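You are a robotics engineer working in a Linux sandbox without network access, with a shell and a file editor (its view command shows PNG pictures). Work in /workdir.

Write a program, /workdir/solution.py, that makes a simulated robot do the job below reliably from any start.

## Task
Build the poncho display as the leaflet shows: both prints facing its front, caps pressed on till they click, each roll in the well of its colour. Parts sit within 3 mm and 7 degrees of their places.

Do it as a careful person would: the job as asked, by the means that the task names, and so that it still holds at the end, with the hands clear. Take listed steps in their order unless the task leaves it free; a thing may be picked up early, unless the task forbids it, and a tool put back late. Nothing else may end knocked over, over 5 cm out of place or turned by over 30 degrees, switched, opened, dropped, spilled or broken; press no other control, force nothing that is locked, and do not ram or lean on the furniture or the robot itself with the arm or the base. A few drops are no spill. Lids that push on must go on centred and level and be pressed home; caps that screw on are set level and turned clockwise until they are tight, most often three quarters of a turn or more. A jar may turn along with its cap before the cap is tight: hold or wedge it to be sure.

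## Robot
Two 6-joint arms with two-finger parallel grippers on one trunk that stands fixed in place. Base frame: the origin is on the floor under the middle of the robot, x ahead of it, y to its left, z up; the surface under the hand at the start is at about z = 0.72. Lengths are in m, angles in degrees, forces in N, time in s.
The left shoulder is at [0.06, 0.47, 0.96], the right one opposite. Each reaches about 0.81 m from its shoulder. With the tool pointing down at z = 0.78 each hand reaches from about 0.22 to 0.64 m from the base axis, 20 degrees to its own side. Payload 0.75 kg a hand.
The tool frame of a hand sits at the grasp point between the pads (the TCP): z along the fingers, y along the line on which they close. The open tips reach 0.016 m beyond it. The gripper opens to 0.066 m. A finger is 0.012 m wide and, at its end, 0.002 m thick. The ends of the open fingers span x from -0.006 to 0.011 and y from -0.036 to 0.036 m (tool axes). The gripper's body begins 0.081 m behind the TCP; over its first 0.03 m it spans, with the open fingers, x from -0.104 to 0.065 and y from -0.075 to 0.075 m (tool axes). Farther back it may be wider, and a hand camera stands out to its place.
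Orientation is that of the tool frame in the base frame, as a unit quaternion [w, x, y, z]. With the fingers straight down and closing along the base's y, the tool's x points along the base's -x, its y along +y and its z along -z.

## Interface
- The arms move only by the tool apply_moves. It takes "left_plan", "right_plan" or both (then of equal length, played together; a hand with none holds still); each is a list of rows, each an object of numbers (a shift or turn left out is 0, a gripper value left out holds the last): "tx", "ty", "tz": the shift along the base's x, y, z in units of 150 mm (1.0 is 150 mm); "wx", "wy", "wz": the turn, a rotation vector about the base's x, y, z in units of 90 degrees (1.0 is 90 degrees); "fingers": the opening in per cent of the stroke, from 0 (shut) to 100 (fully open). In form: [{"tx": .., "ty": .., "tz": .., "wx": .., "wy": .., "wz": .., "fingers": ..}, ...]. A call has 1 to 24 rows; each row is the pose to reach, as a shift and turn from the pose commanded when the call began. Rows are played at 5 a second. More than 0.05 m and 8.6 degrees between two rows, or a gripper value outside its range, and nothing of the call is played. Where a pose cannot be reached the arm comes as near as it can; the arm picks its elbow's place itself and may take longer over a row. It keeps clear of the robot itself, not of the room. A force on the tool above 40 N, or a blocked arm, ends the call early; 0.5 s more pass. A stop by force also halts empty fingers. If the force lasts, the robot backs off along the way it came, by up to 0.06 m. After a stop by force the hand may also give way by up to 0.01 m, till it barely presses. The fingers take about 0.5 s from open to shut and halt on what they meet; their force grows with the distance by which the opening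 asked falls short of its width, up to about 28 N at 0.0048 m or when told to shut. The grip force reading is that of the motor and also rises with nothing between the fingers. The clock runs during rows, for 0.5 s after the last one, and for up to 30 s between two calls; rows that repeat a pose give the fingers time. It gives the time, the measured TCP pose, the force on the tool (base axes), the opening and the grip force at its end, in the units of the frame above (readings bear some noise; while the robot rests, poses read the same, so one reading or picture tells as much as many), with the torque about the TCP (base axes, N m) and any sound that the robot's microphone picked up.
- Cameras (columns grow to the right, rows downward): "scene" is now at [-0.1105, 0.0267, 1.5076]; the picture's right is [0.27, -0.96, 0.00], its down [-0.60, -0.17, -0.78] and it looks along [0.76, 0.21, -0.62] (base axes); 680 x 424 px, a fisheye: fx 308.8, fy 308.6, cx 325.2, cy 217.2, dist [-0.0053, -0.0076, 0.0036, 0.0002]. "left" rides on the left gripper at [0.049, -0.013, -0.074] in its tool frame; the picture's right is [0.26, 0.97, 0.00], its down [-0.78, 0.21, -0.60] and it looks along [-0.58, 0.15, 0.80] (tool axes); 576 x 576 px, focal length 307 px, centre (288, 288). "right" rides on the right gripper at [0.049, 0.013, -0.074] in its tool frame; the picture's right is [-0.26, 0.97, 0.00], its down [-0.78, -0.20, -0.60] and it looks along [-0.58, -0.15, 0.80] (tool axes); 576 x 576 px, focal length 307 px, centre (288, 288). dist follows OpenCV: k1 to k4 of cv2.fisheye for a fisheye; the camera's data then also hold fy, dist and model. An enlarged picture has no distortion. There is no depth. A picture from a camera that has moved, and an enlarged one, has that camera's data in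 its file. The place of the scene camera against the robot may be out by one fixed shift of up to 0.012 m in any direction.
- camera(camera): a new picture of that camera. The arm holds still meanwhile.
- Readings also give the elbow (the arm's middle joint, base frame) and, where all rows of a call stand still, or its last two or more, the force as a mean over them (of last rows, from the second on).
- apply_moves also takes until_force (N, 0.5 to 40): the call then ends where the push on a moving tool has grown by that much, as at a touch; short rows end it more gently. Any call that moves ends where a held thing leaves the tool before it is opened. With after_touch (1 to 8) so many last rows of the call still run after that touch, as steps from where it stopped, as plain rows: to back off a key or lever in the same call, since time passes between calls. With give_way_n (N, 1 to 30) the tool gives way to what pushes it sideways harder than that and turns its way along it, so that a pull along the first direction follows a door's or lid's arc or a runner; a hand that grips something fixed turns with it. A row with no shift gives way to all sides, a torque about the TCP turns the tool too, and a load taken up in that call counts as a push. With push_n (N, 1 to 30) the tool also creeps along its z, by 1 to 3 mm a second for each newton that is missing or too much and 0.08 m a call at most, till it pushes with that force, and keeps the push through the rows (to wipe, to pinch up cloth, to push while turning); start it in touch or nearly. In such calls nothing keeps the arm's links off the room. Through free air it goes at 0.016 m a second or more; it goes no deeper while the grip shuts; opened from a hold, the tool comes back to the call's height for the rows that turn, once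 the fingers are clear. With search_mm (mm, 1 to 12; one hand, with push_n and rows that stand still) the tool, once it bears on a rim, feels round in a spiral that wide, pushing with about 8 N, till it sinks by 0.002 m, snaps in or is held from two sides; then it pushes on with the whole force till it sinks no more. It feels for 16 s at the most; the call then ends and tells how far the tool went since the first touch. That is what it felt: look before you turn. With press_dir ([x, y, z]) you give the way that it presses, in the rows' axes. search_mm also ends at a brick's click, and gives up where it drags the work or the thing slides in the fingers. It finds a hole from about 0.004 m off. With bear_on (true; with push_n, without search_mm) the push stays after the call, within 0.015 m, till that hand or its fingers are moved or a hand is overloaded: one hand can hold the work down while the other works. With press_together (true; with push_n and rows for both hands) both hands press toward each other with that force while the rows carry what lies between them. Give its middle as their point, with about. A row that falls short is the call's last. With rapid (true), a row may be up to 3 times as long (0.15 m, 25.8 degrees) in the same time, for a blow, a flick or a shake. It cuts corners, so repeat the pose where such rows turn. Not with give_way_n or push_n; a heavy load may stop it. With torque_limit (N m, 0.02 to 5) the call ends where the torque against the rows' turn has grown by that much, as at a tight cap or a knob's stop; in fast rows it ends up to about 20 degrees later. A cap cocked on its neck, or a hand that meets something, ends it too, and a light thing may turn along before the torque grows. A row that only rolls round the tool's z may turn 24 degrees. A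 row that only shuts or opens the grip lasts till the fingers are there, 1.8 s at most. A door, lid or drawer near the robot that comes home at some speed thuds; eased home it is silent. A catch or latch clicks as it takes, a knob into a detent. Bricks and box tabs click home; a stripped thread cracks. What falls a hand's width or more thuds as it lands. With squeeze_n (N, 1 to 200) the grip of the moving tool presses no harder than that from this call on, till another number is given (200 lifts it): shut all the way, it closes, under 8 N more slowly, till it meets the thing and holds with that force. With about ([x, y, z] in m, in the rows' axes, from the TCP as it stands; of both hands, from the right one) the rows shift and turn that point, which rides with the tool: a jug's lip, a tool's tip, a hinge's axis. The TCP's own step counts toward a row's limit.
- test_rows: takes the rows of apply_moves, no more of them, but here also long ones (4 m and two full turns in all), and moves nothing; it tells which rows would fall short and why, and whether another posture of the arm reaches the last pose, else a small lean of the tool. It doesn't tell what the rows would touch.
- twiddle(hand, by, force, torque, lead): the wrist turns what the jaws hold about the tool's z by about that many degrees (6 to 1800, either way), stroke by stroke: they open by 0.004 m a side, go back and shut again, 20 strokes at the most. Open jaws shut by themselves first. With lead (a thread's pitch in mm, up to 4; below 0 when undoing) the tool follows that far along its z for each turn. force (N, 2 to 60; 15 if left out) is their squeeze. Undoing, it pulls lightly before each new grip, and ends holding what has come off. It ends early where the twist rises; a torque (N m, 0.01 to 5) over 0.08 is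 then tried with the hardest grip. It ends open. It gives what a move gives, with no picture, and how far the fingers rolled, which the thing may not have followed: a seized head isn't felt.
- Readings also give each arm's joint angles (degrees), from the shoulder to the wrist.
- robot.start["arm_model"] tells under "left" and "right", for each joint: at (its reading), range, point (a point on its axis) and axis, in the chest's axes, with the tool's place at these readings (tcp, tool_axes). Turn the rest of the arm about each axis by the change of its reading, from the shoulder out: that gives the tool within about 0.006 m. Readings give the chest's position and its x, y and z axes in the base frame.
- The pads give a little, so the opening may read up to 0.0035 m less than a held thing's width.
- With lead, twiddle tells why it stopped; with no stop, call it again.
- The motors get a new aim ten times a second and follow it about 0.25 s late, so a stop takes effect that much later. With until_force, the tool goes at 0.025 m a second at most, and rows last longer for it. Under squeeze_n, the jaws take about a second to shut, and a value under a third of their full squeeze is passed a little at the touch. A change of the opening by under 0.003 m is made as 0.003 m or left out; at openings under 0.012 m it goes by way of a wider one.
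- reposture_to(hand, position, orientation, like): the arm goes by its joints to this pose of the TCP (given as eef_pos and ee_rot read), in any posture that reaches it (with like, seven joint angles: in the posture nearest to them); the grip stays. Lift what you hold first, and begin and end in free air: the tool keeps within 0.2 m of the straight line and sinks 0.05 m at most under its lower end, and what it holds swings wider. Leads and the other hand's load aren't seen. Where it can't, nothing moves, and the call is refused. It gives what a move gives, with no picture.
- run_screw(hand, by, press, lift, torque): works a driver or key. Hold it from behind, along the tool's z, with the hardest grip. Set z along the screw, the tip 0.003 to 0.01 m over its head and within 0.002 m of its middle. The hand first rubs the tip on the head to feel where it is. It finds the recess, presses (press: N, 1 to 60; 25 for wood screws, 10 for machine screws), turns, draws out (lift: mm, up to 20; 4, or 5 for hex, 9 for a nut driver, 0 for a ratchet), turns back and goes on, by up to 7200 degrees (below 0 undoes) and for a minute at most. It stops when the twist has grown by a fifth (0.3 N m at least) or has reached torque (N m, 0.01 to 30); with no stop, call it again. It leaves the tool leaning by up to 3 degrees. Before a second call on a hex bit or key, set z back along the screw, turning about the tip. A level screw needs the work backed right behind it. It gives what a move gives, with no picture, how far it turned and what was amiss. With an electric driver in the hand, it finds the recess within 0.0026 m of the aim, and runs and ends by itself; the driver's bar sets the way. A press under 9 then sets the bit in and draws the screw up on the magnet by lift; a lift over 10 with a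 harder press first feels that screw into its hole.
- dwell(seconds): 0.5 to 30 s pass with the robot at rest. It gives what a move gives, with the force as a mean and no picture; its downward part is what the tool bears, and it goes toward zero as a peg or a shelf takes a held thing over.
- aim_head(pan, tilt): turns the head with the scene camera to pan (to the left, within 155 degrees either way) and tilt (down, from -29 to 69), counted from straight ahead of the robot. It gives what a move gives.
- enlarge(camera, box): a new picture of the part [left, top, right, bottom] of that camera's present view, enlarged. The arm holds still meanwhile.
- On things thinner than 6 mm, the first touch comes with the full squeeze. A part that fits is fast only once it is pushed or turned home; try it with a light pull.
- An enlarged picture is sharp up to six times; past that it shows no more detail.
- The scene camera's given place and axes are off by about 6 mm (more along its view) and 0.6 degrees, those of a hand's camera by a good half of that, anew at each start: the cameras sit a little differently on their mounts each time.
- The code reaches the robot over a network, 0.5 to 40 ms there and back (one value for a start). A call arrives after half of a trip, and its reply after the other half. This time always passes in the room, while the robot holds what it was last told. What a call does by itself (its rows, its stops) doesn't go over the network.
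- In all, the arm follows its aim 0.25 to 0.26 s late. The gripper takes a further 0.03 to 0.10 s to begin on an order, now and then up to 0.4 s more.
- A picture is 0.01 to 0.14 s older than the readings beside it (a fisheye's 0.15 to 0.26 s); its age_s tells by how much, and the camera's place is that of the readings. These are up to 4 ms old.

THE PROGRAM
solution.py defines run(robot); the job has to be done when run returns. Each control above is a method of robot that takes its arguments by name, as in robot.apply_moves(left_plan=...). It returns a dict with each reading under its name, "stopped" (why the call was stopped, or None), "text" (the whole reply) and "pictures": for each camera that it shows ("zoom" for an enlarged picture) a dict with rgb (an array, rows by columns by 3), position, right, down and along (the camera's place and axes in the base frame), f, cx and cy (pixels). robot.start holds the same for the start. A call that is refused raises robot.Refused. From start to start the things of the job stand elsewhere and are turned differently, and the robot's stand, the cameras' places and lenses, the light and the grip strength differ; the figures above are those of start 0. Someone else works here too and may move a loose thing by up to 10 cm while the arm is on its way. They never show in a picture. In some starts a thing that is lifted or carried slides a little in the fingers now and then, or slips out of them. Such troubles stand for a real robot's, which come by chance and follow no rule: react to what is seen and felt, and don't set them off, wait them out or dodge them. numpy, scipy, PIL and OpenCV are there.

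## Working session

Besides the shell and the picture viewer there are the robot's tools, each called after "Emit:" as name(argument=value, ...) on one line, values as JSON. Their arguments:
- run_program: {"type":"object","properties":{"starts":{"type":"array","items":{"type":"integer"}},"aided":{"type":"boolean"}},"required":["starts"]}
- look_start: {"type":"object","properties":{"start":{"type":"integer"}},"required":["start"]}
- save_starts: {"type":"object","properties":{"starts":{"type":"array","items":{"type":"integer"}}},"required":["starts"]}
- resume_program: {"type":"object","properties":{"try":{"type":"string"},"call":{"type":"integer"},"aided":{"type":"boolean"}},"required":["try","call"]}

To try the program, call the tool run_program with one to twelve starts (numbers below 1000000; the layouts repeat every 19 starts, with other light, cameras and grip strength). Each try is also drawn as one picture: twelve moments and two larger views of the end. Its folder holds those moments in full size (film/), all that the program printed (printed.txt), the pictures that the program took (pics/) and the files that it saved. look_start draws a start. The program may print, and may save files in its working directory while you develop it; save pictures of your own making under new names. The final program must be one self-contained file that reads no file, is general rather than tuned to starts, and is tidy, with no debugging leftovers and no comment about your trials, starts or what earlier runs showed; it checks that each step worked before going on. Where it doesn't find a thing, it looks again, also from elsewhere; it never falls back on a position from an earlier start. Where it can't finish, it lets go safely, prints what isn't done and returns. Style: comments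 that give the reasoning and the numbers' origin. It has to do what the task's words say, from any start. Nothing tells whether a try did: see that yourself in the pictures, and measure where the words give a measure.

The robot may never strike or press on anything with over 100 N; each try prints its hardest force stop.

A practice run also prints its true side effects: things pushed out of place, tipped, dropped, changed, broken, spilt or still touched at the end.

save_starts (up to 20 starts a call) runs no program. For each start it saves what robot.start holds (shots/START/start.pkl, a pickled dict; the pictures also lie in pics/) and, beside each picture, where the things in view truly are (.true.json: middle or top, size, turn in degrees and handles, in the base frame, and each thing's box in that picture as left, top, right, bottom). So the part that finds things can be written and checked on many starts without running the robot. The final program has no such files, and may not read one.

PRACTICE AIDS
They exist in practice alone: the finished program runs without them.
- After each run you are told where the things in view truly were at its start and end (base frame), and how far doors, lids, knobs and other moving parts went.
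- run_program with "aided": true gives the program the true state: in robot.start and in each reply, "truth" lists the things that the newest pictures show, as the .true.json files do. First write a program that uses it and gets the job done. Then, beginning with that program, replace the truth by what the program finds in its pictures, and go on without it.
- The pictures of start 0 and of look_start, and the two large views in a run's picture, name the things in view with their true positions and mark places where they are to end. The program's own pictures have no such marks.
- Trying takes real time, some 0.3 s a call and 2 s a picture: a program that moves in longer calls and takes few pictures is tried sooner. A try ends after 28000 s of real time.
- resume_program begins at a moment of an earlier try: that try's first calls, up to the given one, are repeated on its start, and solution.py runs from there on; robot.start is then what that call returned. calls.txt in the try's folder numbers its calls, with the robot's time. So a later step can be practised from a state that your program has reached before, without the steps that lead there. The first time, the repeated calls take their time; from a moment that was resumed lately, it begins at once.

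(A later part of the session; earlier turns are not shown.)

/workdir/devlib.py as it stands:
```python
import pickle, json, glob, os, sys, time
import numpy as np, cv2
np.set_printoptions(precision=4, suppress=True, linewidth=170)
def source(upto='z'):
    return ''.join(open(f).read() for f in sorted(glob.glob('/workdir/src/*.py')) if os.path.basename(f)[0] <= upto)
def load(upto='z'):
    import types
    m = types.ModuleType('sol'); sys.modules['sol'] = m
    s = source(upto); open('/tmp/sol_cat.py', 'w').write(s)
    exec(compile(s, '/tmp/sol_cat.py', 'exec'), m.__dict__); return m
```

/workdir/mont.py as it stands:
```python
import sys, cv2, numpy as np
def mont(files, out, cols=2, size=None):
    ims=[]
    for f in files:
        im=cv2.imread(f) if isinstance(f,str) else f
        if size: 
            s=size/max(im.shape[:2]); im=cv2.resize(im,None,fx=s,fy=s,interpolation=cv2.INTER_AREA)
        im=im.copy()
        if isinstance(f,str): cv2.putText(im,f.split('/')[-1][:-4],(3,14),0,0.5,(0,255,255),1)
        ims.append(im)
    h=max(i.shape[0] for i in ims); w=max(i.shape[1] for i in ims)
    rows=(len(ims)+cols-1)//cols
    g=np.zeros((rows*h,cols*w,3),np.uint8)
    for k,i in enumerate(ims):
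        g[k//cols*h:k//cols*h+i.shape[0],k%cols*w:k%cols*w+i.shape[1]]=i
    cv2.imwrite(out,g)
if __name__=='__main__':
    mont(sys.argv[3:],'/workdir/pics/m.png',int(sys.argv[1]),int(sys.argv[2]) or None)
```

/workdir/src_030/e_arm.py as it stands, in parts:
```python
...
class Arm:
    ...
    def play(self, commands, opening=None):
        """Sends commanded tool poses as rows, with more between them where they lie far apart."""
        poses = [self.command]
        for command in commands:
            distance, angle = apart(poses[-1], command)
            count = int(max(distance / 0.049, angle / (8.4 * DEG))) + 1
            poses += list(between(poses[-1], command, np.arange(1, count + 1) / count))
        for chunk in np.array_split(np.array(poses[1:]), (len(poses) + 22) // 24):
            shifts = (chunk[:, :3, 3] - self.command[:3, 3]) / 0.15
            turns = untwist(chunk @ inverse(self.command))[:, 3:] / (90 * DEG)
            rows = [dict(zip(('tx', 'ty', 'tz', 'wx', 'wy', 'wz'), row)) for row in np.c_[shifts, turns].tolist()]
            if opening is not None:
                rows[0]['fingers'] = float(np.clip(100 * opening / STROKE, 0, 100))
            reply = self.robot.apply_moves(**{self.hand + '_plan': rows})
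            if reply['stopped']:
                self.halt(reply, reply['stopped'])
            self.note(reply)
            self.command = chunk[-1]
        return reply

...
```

View /workdir/runs/031_start318/film.png

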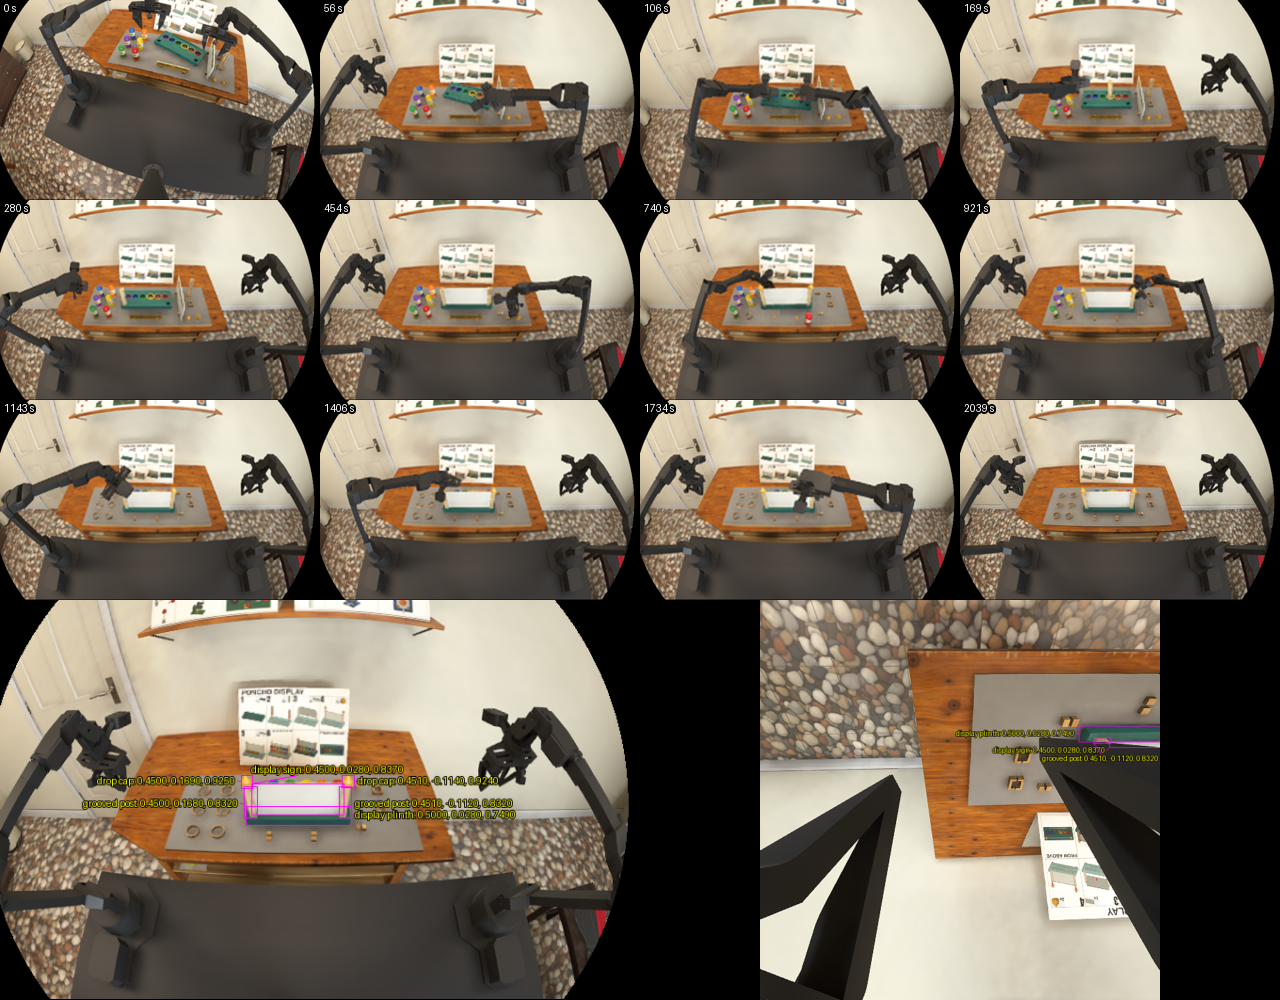

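```bash
cd /workdir && awk '$2>850 && $2<1200' runs/031_start318/calls.txt | awk '{printf "%s:%s:%s ", $1,$2,$4} END {print ""}' | sed 's/apply_moves/mv/g; s/camera/cam/g; s/enlarge/enl/g' | fold -w 220; ls runs/031_start318/pics | wc -l; ls runs/031_start318/pics | grep png | tail -400 | tr '\n' ' ' | fold -w 220
```

```text
508:851.1:mv 509:852.2:mv 510:854.1:mv 511:854.2:enl 512:854.2:enl 513:864.8:mv 514:867.0:mv 515:867.0:enl 516:867.1:enl 517:874.9:mv 518:876.0:mv 519:877.6:mv 520:877.6:enl 521:877.7:enl 522:880.7:mv 523:882.9:mv 524:88
2.9:enl 525:882.9:enl 526:883.5:enl 527:883.6:enl 528:888.2:mv 529:891.5:mv 530:891.5:enl 531:891.6:enl 532:894.0:mv 533:895.7:mv 534:897.6:mv 535:897.6:enl 536:897.7:enl 537:908.7:mv 538:910.9:mv 539:910.9:enl 540:911.0
:enl 541:918.4:mv 542:919.5:mv 543:921.1:mv 544:921.1:enl 545:921.2:enl 546:923.6:mv 547:925.7:mv 548:925.8:enl 549:925.8:enl 550:926.4:enl 551:926.5:enl 552:930.9:mv 553:934.2:mv 554:939.2:mv 555:939.2:enl 556:939.3:enl
 557:941.8:mv 558:942.9:mv 559:944.9:mv 560:944.9:enl 561:945.0:enl 562:952.7:mv 563:957.0:mv 564:959.2:mv 565:959.2:enl 566:959.3:enl 567:966.9:mv 568:968.1:mv 569:969.4:mv 570:969.5:enl 571:969.5:enl 572:973.2:mv 573:9
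75.4:mv 574:975.4:enl 575:975.5:enl 576:976.1:enl 577:976.3:enl 578:981.8:mv 579:986.1:mv 580:986.1:enl 581:986.2:enl 582:988.6:mv 583:989.7:mv 584:991.7:mv 585:991.7:enl 586:991.8:enl 587:999.3:mv 588:1003.6:mv 589:1005
.8:mv 590:1005.8:enl 591:1005.8:enl 592:1014.2:mv 593:1015.4:mv 594:1016.5:mv 595:1016.6:enl 596:1016.6:enl 597:1020.8:mv 598:1022.9:mv 599:1023.0:enl 600:1023.0:enl 601:1023.5:enl 602:1023.7:enl 603:1029.0:mv 604:1033.4
:mv 605:1033.4:enl 606:1033.5:enl 607:1035.8:mv 608:1037.0:mv 609:1038.9:mv 610:1039.0:enl 611:1039.0:enl 612:1046.7:mv 613:1049.7:mv 614:1051.8:mv 615:1051.9:enl 616:1051.9:enl 617:1060.6:mv 618:1061.7:mv 619:1063.3:mv 
620:1063.3:enl 621:1063.4:enl 622:1066.7:mv 623:1068.8:mv 624:1068.8:enl 625:1068.9:enl 626:1069.4:enl 627:1069.5:enl 628:1075.2:mv 629:1079.5:mv 630:1079.5:enl 631:1079.6:enl 632:1081.9:mv 633:1083.0:mv 634:1085.0:mv 63
5:1085.0:enl 636:1085.1:enl 637:1094.0:mv 638:1094.8:reposture_to 639:1095.5:reposture_to 640:1096.4:mv 641:1097.6:mv 642:1099.5:mv 643:1099.6:enl 644:1099.7:enl 645:1104.4:mv 646:1104.4:enl 647:1104.8:enl 648:1108.9:mv 
649:1112.4:mv 650:1112.5:enl 651:1112.7:enl 652:1113.2:enl 653:1115.2:enl 654:1120.2:mv 655:1124.4:mv 656:1128.3:mv 657:1128.3:enl 658:1128.6:enl 659:1129.8:enl 660:1131.3:enl 661:1132.6:enl 662:1138.2:mv 663:1142.9:mv 6
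64:1147.2:mv 665:1147.2:enl 666:1151.8:mv 667:1156.3:mv 668:1160.6:mv 669:1160.6:enl 670:1160.8:enl 671:1161.2:enl 672:1161.6:enl 673:1161.9:enl 674:1162.3:enl 675:1165.9:mv 676:1169.0:mv 677:1172.2:mv 678:1175.2:mv 679:
1175.2:enl 680:1179.8:mv 681:1179.8:enl 682:1184.5:mv 683:1188.8:mv 684:1192.9:mv 685:1193.0:enl 686:1196.1:mv 687:1196.1:enl 688:1197.3:mv 689:1199.3:mv 690:1199.3:enl 691:1199.4:enl 
1096
1169_zoom.png 1170_zoom.png 1171_zoom.png 1176_zoom.png 1178_zoom.png 1182_zoom.png 1186_zoom.png 1189_zoom.png 1190_zoom.png 1193_zoom.png 1194_zoom.png 1195_zoom.png 1196_zoom.png 1197_zoom.png 1198_zoom.png 1199_zoom.
png 119_zoom.png 1200_zoom.png 1201_zoom.png 1202_zoom.png 1203_zoom.png 120_zoom.png 125_zoom.png 126_zoom.png 130_zoom.png 131_zoom.png 133_zoom.png 134_zoom.png 138_zoom.png 139_zoom.png 144_zoom.png 145_zoom.png 149_
zoom.png 150_zoom.png 154_zoom.png 155_zoom.png 161_zoom.png 162_zoom.png 166_zoom.png 167_zoom.png 173_zoom.png 174_zoom.png 180_zoom.png 181_zoom.png 184_zoom.png 186_zoom.png 189_zoom.png 190_zoom.png 193_zoom.png 194
_zoom.png 200_zoom.png 201_zoom.png 204_zoom.png 205_zoom.png 206_zoom.png 211_zoom.png 212_zoom.png 216_zoom.png 217_zoom.png 222_zoom.png 223_zoom.png 229_zoom.png 230_zoom.png 236_zoom.png 237_zoom.png 240_zoom.png 24
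1_zoom.png 242_zoom.png 245_zoom.png 246_zoom.png 251_zoom.png 252_zoom.png 254_zoom.png 257_zoom.png 258_zoom.png 262_zoom.png 263_zoom.png 270_zoom.png 271_zoom.png 275_zoom.png 276_zoom.png 279_zoom.png 281_zoom.png 2
83_zoom.png 284_zoom.png 287_zoom.png 288_zoom.png 292_zoom.png 293_zoom.png 296_zoom.png 297_zoom.png 300_zoom.png 301_zoom.png 302_zoom.png 306_zoom.png 307_zoom.png 311_zoom.png 312_zoom.png 315_zoom.png 316_zoom.png 
320_zoom.png 321_zoom.png 326_zoom.png 327_zoom.png 331_zoom.png 332_zoom.png 337_zoom.png 338_zoom.png 342_zoom.png 343_zoom.png 346_zoom.png 347_zoom.png 349_zoom.png 350_zoom.png 360_zoom.png 365_zoom.png 366_zoom.png
 370_zoom.png 371_zoom.png 375_zoom.png 376_zoom.png 379_zoom.png 380_zoom.png 384_zoom.png 385_zoom.png 387_zoom.png 388_zoom.png 398_zoom.png 402_zoom.png 403_zoom.png 407_zoom.png 408_zoom.png 410_zoom.png 411_zoom.pn
g 415_zoom.png 416_zoom.png 422_zoom.png 423_zoom.png 427_zoom.png 428_zoom.png 430_zoom.png 431_zoom.png 437_zoom.png 438_zoom.png 443_zoom.png 444_zoom.png 447_zoom.png 449_zoom.png 452_zoom.png 453_zoom.png 455_zoom.p
ng 456_zoom.png 463_zoom.png 464_zoom.png 468_zoom.png 469_zoom.png 472_zoom.png 473_zoom.png 476_zoom.png 477_zoom.png 480_zoom.png 481_zoom.png 485_zoom.png 486_zoom.png 489_zoom.png 490_zoom.png 491_zoom.png 493_zoom.
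png 494_zoom.png 498_zoom.png 499_zoom.png 515_zoom.png 525_zoom.png 528_zoom.png 529_zoom.png 530_zoom.png 536_zoom.png 537_zoom.png 541_zoom.png 542_zoom.png 545_zoom.png 546_zoom.png 550_zoom.png 551_zoom.png 556_zoom
.png 557_zoom.png 561_zoom.png 562_zoom.png 565_zoom.png 566_zoom.png 571_zoom.png 572_zoom.png 575_zoom.png 576_zoom.png 577_zoom.png 578_zoom.png 581_zoom.png 582_zoom.png 586_zoom.png 587_zoom.png 590_zoom.png 591_zoo
m.png 596_zoom.png 597_zoom.png 600_zoom.png 601_zoom.png 602_zoom.png 603_zoom.png 607_zoom.png 608_zoom.png 612_zoom.png 613_zoom.png 617_zoom.png 618_zoom.png 622_zoom.png 623_zoom.png 627_zoom.png 628_zoom.png 629_zo
om.png 630_zoom.png 633_zoom.png 634_zoom.png 638_zoom.png 639_zoom.png 643_zoom.png 644_zoom.png 648_zoom.png 649_zoom.png 652_zoom.png 653_zoom.png 654_zoom.png 655_zoom.png 659_zoom.png 660_zoom.png 664_zoom.png 665_z
oom.png 669_zoom.png 670_zoom.png 674_zoom.png 675_zoom.png 678_zoom.png 679_zoom.png 680_zoom.png 681_zoom.png 684_zoom.png 685_zoom.png 690_zoom.png 691_zoom.png 698_zoom.png 699_zoom.png 701_zoom.png 702_zoom.png 705_
zoom.png 706_zoom.png 707_zoom.png 708_zoom.png 712_zoom.png 713_zoom.png 714_zoom.png 715_zoom.png 716_zoom.png 721_zoom.png 725_zoom.png 726_zoom.png 727_zoom.png 728_zoom.png 729_zoom.png 730_zoom.png 735_zoom.png 737
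_zoom.png 741_zoom.png 743_zoom.png 746_zoom.png 747_zoom.png 751_zoom.png 752_zoom.png 755_zoom.png 756_zoom.png 757_zoom.png 758_zoom.png 762_zoom.png 763_zoom.png 764_zoom.png 765_zoom.png 766_zoom.png 770_zoom.png 77
3_zoom.png 778_zoom.png 781_zoom.png 785_zoom.png 787_zoom.png 790_zoom.png 791_zoom.png 794_zoom.png 795_zoom.png 798_zoom.png 799_zoom.png 800_zoom.png 801_zoom.png 802_zoom.png 804_zoom.png 805_zoom.png 806_zoom.png 8
07_zoom.png 808_zoom.png 810_zoom.png 812_zoom.png 813_zoom.png 814_zoom.png 815_zoom.png 816_zoom.png 817_zoom.png 818_zoom.png 823_zoom.png 826_zoom.png 829_zoom.png 832_zoom.png 835_zoom.png 836_zoom.png 839_zoom.png 
840_zoom.png 843_zoom.png 847_zoom.png 849_zoom.png 852_zoom.png 857_zoom.png 860_zoom.png 863_zoom.png 867_zoom.png 870_zoom.png 871_zoom.png 874_zoom.png 875_zoom.png 878_zoom.png 879_zoom.png 880_zoom.png 881_zoom.png
 883_zoom.png 884_zoom.png 885_zoom.png 886_zoom.png 888_zoom.png 890_zoom.png 892_zoom.png 893_zoom.png 894_zoom.png 895_zoom.png 896_zoom.png 897_zoom.png 898_zoom.png 903_zoom.png 907_zoom.png 909_zoom.png 911_zoom.pn
g 914_zoom.png 915_zoom.png 918_zoom.png 919_zoom.png 920_zoom.png 921_zoom.png 922_zoom.png 923_zoom.png 925_zoom.png 926_zoom.png 927_zoom.png 928_zoom.png 929_zoom.png 930_zoom.png 932_zoom.png 933_zoom.png 934_zoom.p
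ng 935_zoom.png 936_zoom.png 938_zoom.png 942_zoom.png 943_zoom.png 944_zoom.png 945_zoom.png 946_zoom.png 947_zoom.png 948_zoom.png 953_zoom.png 956_zoom.png 959_zoom.png 961_zoom.png 964_zoom.png 965_zoom.png 968_zoom.
png 969_zoom.png 972_zoom.png 973_zoom.png 974_zoom.png 975_zoom.png 977_zoom.png 979_zoom.png 983_zoom.png 988_zoom.png 990_zoom.png 994_zoom.png 997_zoom.png 
```

```bash
cd /workdir && P=runs/031_start318/pics; python3 mont.py 4 380 $P/678_zoom.png $P/679_zoom.png $P/684_zoom.png $P/685_zoom.png $P/690_zoom.png $P/691_zoom.png $P/698_zoom.png $P/699_zoom.png $P/701_zoom.png $P/702_zoom.png $P/705_zoom.png $P/706_zoom.png; for n in 684 685 690 691 698 699; do python3 -c "
import json;d=json.load(open('$P/${n}_zoom.json'));print($n,{k:d[k] for k in d if k in('position','camera','along')})"; done; grep -n "def back_out" -A60 solution.py | head -120
```

```text
684 {'position': [0.4121, 0.2726, 0.7977], 'along': [0.6112, 0.7553, 0.2368]}
685 {'position': [-0.1184, -0.0, 1.4886], 'along': [0.6441, 0.0, -0.765]}
690 {'position': [0.4411, 0.3059, 0.8074], 'along': [0.6024, 0.7596, 0.2452]}
691 {'position': [-0.1184, -0.0, 1.4886], 'along': [0.6441, 0.0, -0.765]}
698 {'position': [-0.1184, -0.0, 1.4886], 'along': [0.6441, 0.0, -0.765]}
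699 {'position': [-0.1184, -0.0, 1.4886], 'along': [0.6441, 0.0, -0.765]}
2160:    def back_out(self):
2161-        """After a trouble: lifts what is still held, and draws empty hands out of tight places."""
2162-        for arm in self.scene.arms:
2163-            if part := self.held_by(arm):
2164-                with suppress(Trouble, self.scene.robot.Refused):
2165-                    arm.grip(0)
2166-                if not holds(arm, part):
2167-                    part.lose()
2168-            with suppress(Trouble, self.scene.robot.Refused):
2169-                if self.held_by(arm):
2170-                    self.lift(part, least=0)
2171-                elif np.abs(arm.joints.true() - PARKED).max() > 8 * DEG:
2172-                    arm.grip(arm.width + 0.012)
2173-                    arm.glide([arm.tool.world() @ shift(z=-0.7 * BACK)], 0.3, free=False)
2174-
2175-    # Moving the plinth
2176-
2177-    def slide_plinth(self, goal):
2178-        """Draws the plinth over the board with fingertips in its wells; it is too heavy to lift."""
2179-        plinth, (goal, hooks), tools = self.scene.plinth, self.planner.hooks(goal), {}
2180-        for arm, (well, hook) in hooks.items():
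2181-            self.travel(arm, arm.joints_for(shift(*(plinth.world() @ well)[:3, 3]) @ hook @ shift(z=-BACK)), 0,
2182-                        alone=not tools)
2183-            around = carry(plinth.world() @ well, lattice(both(0.06), both(0.06), [0]))
2184-            self.locate([plinth], self.views_of(arm, around))
2185-            tools[arm] = shift(*(plinth.world() @ well)[:3, 3]) @ hook
2186-            arm.glide([tools[arm]], 0.3)
2187-        # The fingers have play in the wells, so a first pull ends up to a centimetre short.
2188-        for _ in range(2):
2189-            way = max(apart(plinth.world() @ well, goal @ well)[0] for well, _ in hooks.values())
2190-            if way > 0.008:
2191-                tools = self.pull(tools, {arm: well for arm, (well, _) in hooks.items()}, goal, way)
2192-        for arm in hooks:
2193-            out = arm.tool.world() @ shift(z=-0.035)
2194-            arm.glide([out, shift(z=0.03) @ out], 0.3, free=False)
2195-        self.check(plinth)
2196-
2197-    def pull(self, tools, wells, goal, way):
2198-        """The hands advance by turns, a centimetre at a time, and pull harder while they lag."""
2199-        plinth = self.scene.plinth
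2200-        start, share, lags = plinth.world(), 0.0, dict.fromkeys(wells, 0.0)
2201-        # A hand that pulls too weakly at first rides up the wall of its well, and then pins the plinth down.
2202-        forces = {arm: DRAG * ((goal - start) @ well)[:3, 3] * (1, 1, 0) / way for arm, well in wells.items()}
2203-        try:
2204-            for _ in range(int(way / 0.01) + 14):
2205-                share = min(1.0, share + 0.01 / way * (max(lags.values()) < 0.012))
2206-                frame = between(start, goal, share)
2207-                plinth.put(frame, in_axes_of(frame, spread((9, 9, 0.3), (0.2, 0.2, 3.5))))
2208-                aims = {arm: shift(*((frame - start) @ well)[:3, 3]) @ tools[arm] for arm, well in wells.items()}
2209-                for arm in wells:
2210-                    lags[arm], forces[arm] = arm.haul(aims[arm], forces[arm])
2211-                # A small lag that outlasts the full force comes from the hands pulling against each other.
2212-                strained = max(map(np.linalg.norm, forces.values())) > 0.95 * HAUL
2213-                if share == 1 and max(lags.values()) < (0.012 if strained else 0.004):
2214-                    break
2215-        finally:
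2216-            for arm in wells:
2217-                arm.run([arm.joints.true()] * 2)
2218-            self.check(plinth)
2219-        return {arm: shift(*(arm.tool.world() - aims[arm])[:2, 3]) @ aims[arm] for arm in wells}
2220-
```

View /workdir/pics/m.png

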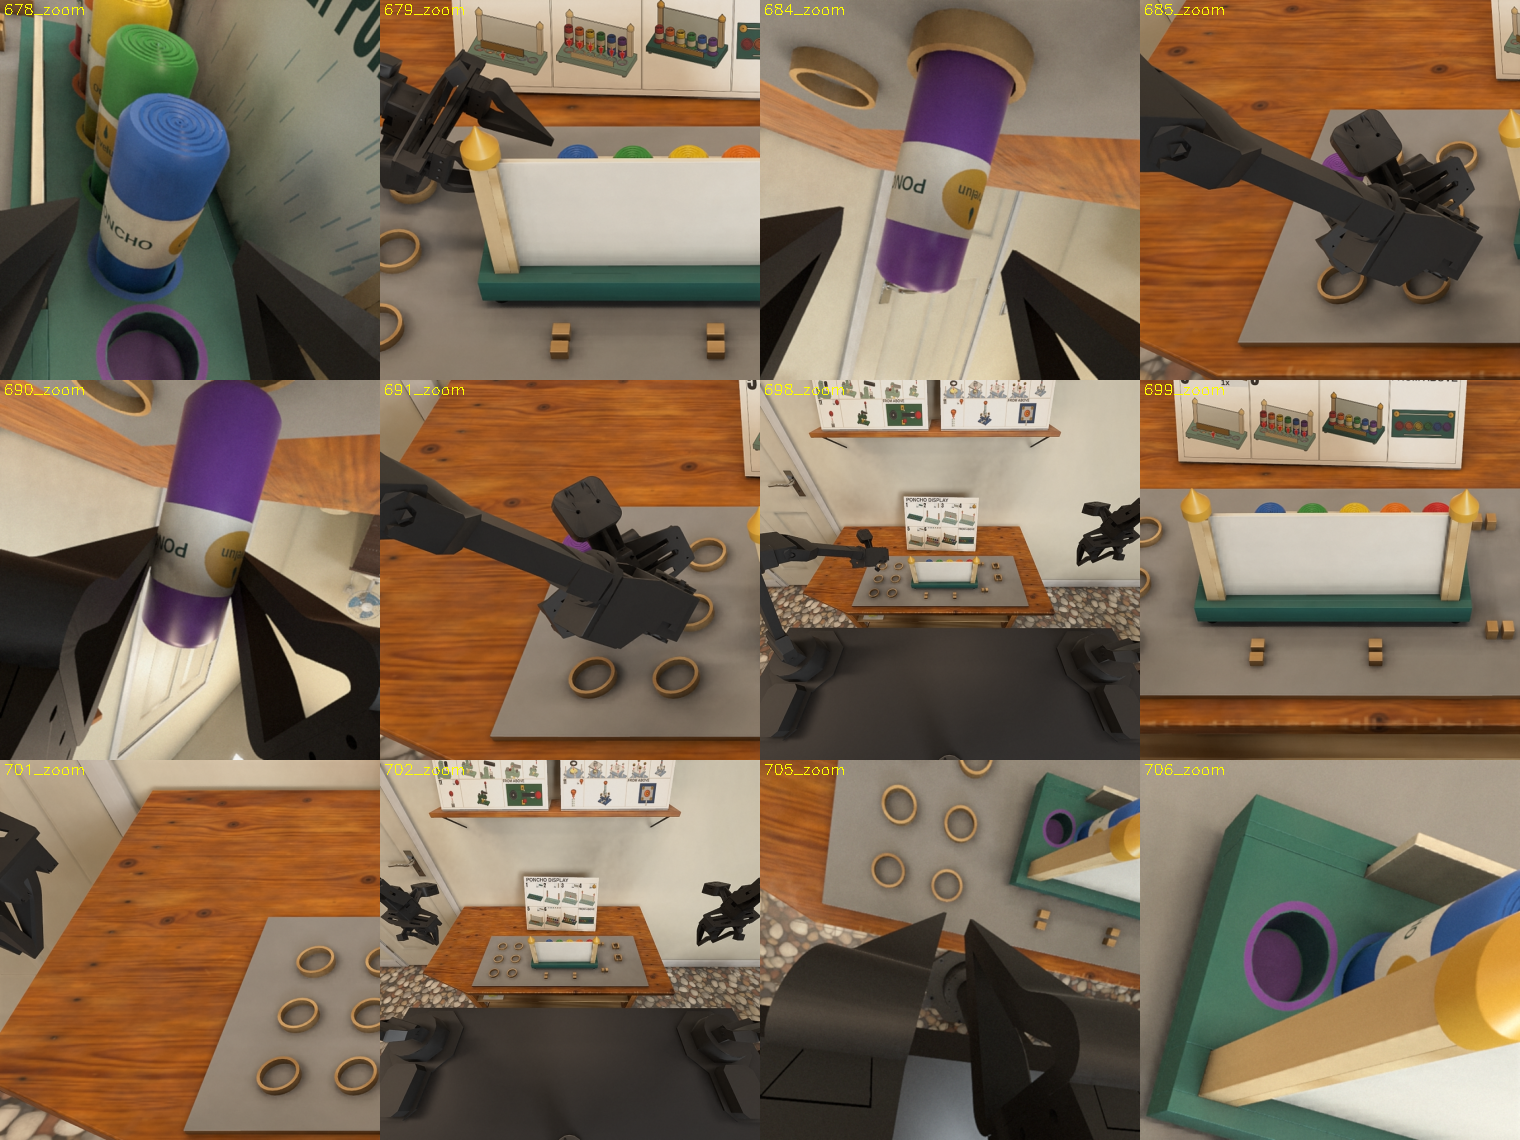

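```bash
cd /workdir && wc -l src/*.py && grep -n "def " src/g_*.py src/h_*.py | head -120
```

```text
   258 src/a_geometry.py
   152 src/b_shapes.py
   268 src/c_vision.py
   152 src/d_belief.py
   176 src/e_arm.py
   315 src/f_scene.py
   462 src/g_plan.py
   436 src/h_handling.py
   231 src/i_fitting.py
   227 src/j_job.py
  2677 total
src/g_plan.py:12:def depths(planes, points):
src/g_plan.py:18:def gaps(frames, pieces, obstacles):
src/g_plan.py:37:def arm_gaps(hand, joints, opening, obstacles, load=(), housing=HOUSING):
src/g_plan.py:44:def beyond(value, limit, scale):
src/g_plan.py:48:def strain(joints, span):
src/g_plan.py:57:def tightness(gap):
src/g_plan.py:62:def post_grips():
src/g_plan.py:72:def roll_grips():
src/g_plan.py:81:def cap_grips():
src/g_plan.py:88:def plate_grips(height, places):
src/g_plan.py:94:def crossways(shape, heights, leans, headings=(0,)):
src/g_plan.py:108:def usable(shape, grips):
src/g_plan.py:127:def remoteness(place):
src/g_plan.py:132:def open_way(hand, ends, room):
src/g_plan.py:172:def climb(hand, start, room):
src/g_plan.py:196:    def __post_init__(self):
src/g_plan.py:199:    def lifted(self):
src/g_plan.py:215:    def __init__(self, scene):
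src/g_plan.py:219:    def things(self, but=None):
src/g_plan.py:229:    def obstacles(self, arm=None, but=None):
src/g_plan.py:238:    def costs(self, arm, part, berth, grips):
src/g_plan.py:253:    def spots(self, part, turns, count=5):
src/g_plan.py:266:    def rests(self, part):
src/g_plan.py:273:    def beds(self, part):
src/g_plan.py:278:    def shifts(self, part):
src/g_plan.py:288:    def origin(self, part, least=0.03):
src/g_plan.py:294:    def plinth_places(self):
src/g_plan.py:309:    def hook(self, arm, well, goal, shared):
src/g_plan.py:330:    def hooks(self, goal):
src/g_plan.py:335:        def best(choices, end, shared):
src/g_plan.py:351:    def takes(self, part, holder):
src/g_plan.py:367:    def direct(self, part, takes, goal):
src/g_plan.py:376:    def leg(self, part, goal, holder=None):
src/g_plan.py:390:    def by_way_of(self, berths, part, takes, goal, best):
src/g_plan.py:420:    def slide_costs(arm, other, berth, firsts, seconds):
src/g_plan.py:427:    def neighbour(self, part):
src/g_plan.py:433:    def cost_without(self, roll, part, goal, stands=None):
src/g_plan.py:440:    def clearing(self, part, goal):
src/g_plan.py:453:    def route(self, arm, goal, opening, part=None):
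src/h_handling.py:20:def holds(arm, part):
src/h_handling.py:25:def seen_from(local, doubt):
src/h_handling.py:34:    def __init__(self, robot):
src/h_handling.py:38:    def held_by(self, arm):
src/h_handling.py:41:    def holder(self, part):
src/h_handling.py:44:    def travel(self, arm, joints, opening=None, alone=True):
src/h_handling.py:58:    def park(self, arm):
src/h_handling.py:64:    def survey(self):
src/h_handling.py:87:    def views_of(self, arm, places):
src/h_handling.py:92:    def sight(self, part, views=None, doubt=NUDGED):
src/h_handling.py:100:    def check(self, part, views=None, doubt=NUDGED):
src/h_handling.py:105:    def audit(self):
src/h_handling.py:124:    def viewpoints(self, arm, aim):
src/h_handling.py:138:    def require(self, part):
src/h_handling.py:150:    def calibrate(self, arm):
src/h_handling.py:171:    def locate(self, targets, views):
src/h_handling.py:180:    def take(self, arm, part, grip):
src/h_handling.py:202:    def shut_on(self, arm, part, frame):
src/h_handling.py:217:    def move_part(self, part, frames, speed=0.3, free=True):
src/h_handling.py:220:    def lift(self, part, least=0.03):
src/h_handling.py:225:    def measure(self, part, targets=(), places=(), swing=10):
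src/h_handling.py:241:    def present(self, part):
src/h_handling.py:265:    def carry_to(self, part, berth):
src/h_handling.py:274:    def lower(self, part, seat):
src/h_handling.py:287:    def let_go(self, part, seat, parent=None):
src/h_handling.py:298:    def put_down(self, part):
src/h_handling.py:318:    def free_hands(self, but=()):
src/h_handling.py:323:    def make_room(self, part, goal):
src/h_handling.py:330:    def slide_grip(self, part, grip):
src/h_handling.py:338:    def bring(self, part, goal):
src/h_handling.py:377:    def back_out(self):
src/h_handling.py:394:    def slide_plinth(self, goal):
src/h_handling.py:414:    def pull(self, tools, wells, goal, way):
```

```bash
cd /workdir && cat dry.py
```

```text
"""Dry run: perfect arms and eyes, no contact. usage: dry.py start[:drop=name,x,y,yaw,kind] ..."""
from devlib import *
S=load('z'); globals().update({k:v for k,v in S.__dict__.items() if not k.startswith('__')})
class Fake:
    class Refused(Exception): pass
    def __init__(s,i): s.start=pickle.load(open(f'/workdir/shots/{i}/start.pkl','rb'))
S.lead=lambda *a: np.zeros(6)
T=[0]; JOB=[None]; OUT=[]
def play(s,commands,opening=None):
    T[0]+=len(commands)*.2+.5
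    s.joints.reading=joints_for(s.hand,np.array(commands[-1]))[0]; s.command=commands[-1]
    if opening is not None:
        s.width=min(opening,STROKE)
        for p in s_parts():
            if p.shape in GRIPS and min(depths(sol.planes[None],s.tool.world()[None,:3,3]+.008*s.tool.world()[None,:3,2])[0] for sol in p.solids())<.003 and opening==0: s.width=p.shape.width-.001
def s_parts(): return JOB[0].scene.parts
Arm.play=play
def reset(s,j): s.joints.reading=j.copy(); s.command=tool_at(s.hand,j)
Arm.reset=reset
_run=Arm.run
def run_(s,rows,opening=None,forces=None):
    if forces is not None and forces[-1][2]<-8: s.heard+='heard: snap'
    return _run(s,rows,opening,forces)
Arm.run=run_
class V:
    def __init__(s,eye): s.eye=eye
def view(s,points,arm=None): T[0]+=.3; assert points.shape[1]==3; return V(arm.eye if arm else s.eye)
Scene.view=view; Scene.overview=view; Scene.in_sight=lambda *a:100
Scene.fit=lambda s,v,p,d=None: Match(inverse(v.eye.world())@p.world(),100,.9,np.eye(6)*1e6,np.zeros(6))
Scene.slides=lambda *a: []
Scene.well_colours=lambda s:s.rolls
def survey(j):
    sc=j.scene; tr=json.load(open(f'/workdir/shots/{j.no}/pics/000_scene.true.json'))['things']
    def T(t,z=0): return shift(*t['centre'][:2],BOARD_TOP+z)@turn_z(t['yaw'])
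    def get(n): return [t for t in tr if n in t['name']]
    sc.eye=Frame(sc.belief,shift(-.1,0,1.5),spread(8,.6))
    sc.board.put(T(get('board')[0]),STANDING); sc.plinth.put(T(get('plinth')[0],.04),STANDING)
    for p,t in zip([sc.sign,sc.strip,*sc.posts,*sc.caps,*sc.rolls],get('sign')+get('strip')+get('post')+get('cap')+[get(c+' poncho')[0] for c in ROLL_COLOURS]):
        p.put(T(t),STANDING); sc.stands+=[s.at(inverse(sc.board.world())@p.world()) for s in p.shape.stand]
    for a in sc.arms: a.reset(PARKED)
Job.survey=survey
def desc(g): return f"x{g[0,3]*1e3:.0f} z{g[2,3]*1e3:.0f} l{np.degrees(np.arccos(np.clip(-g[2,2],-1,1))):.0f}{'r' if g[2,0]>1e-6 else ''}"
_leg=Planner.leg
def leg(s,part,goal,holder=None):
    r=_leg(s,part,goal,holder)
    if sys._getframe(1).f_code.co_name!='bring': return r
    OUT.append(f"{part.name[:3]}:{r.arm.hand[0].upper()}{r.cost:.0f}[{desc(r.grip)}]{r.berth.kind[0] if r.berth.kind!='home' else ''}" if r.arm else part.name+':FAIL'); return r
Planner.leg=leg
_sl=Handler.slide_plinth
def sl(s,goal): p=s.scene.plinth.world(); _sl(s,goal); q=s.scene.plinth.world(); OUT.append(f'slide{apart(p,q)[0]*1e3:.0f}->({q[0,3]:.3f},{q[1,3]:.3f})')
Handler.slide_plinth=sl
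_back=Handler.back_out
def back(s):
    import traceback; e=sys.exc_info()[1]
    if not isinstance(e,Trouble): traceback.print_exc()
    _back(s)
Handler.back_out=back
def make(i):
    j=JOB[0]=Job(Fake(i)); j.no=i; T[0]=0; OUT.clear(); return j
if __name__=='__main__':
    for i in map(int,sys.argv[1:]):
        t=time.process_time(); j=make(i); j.build(); print(i,f'sim {T[0]:.0f}s cpu {time.process_time()-t:.0f}s',' '.join(OUT),flush=True)
```

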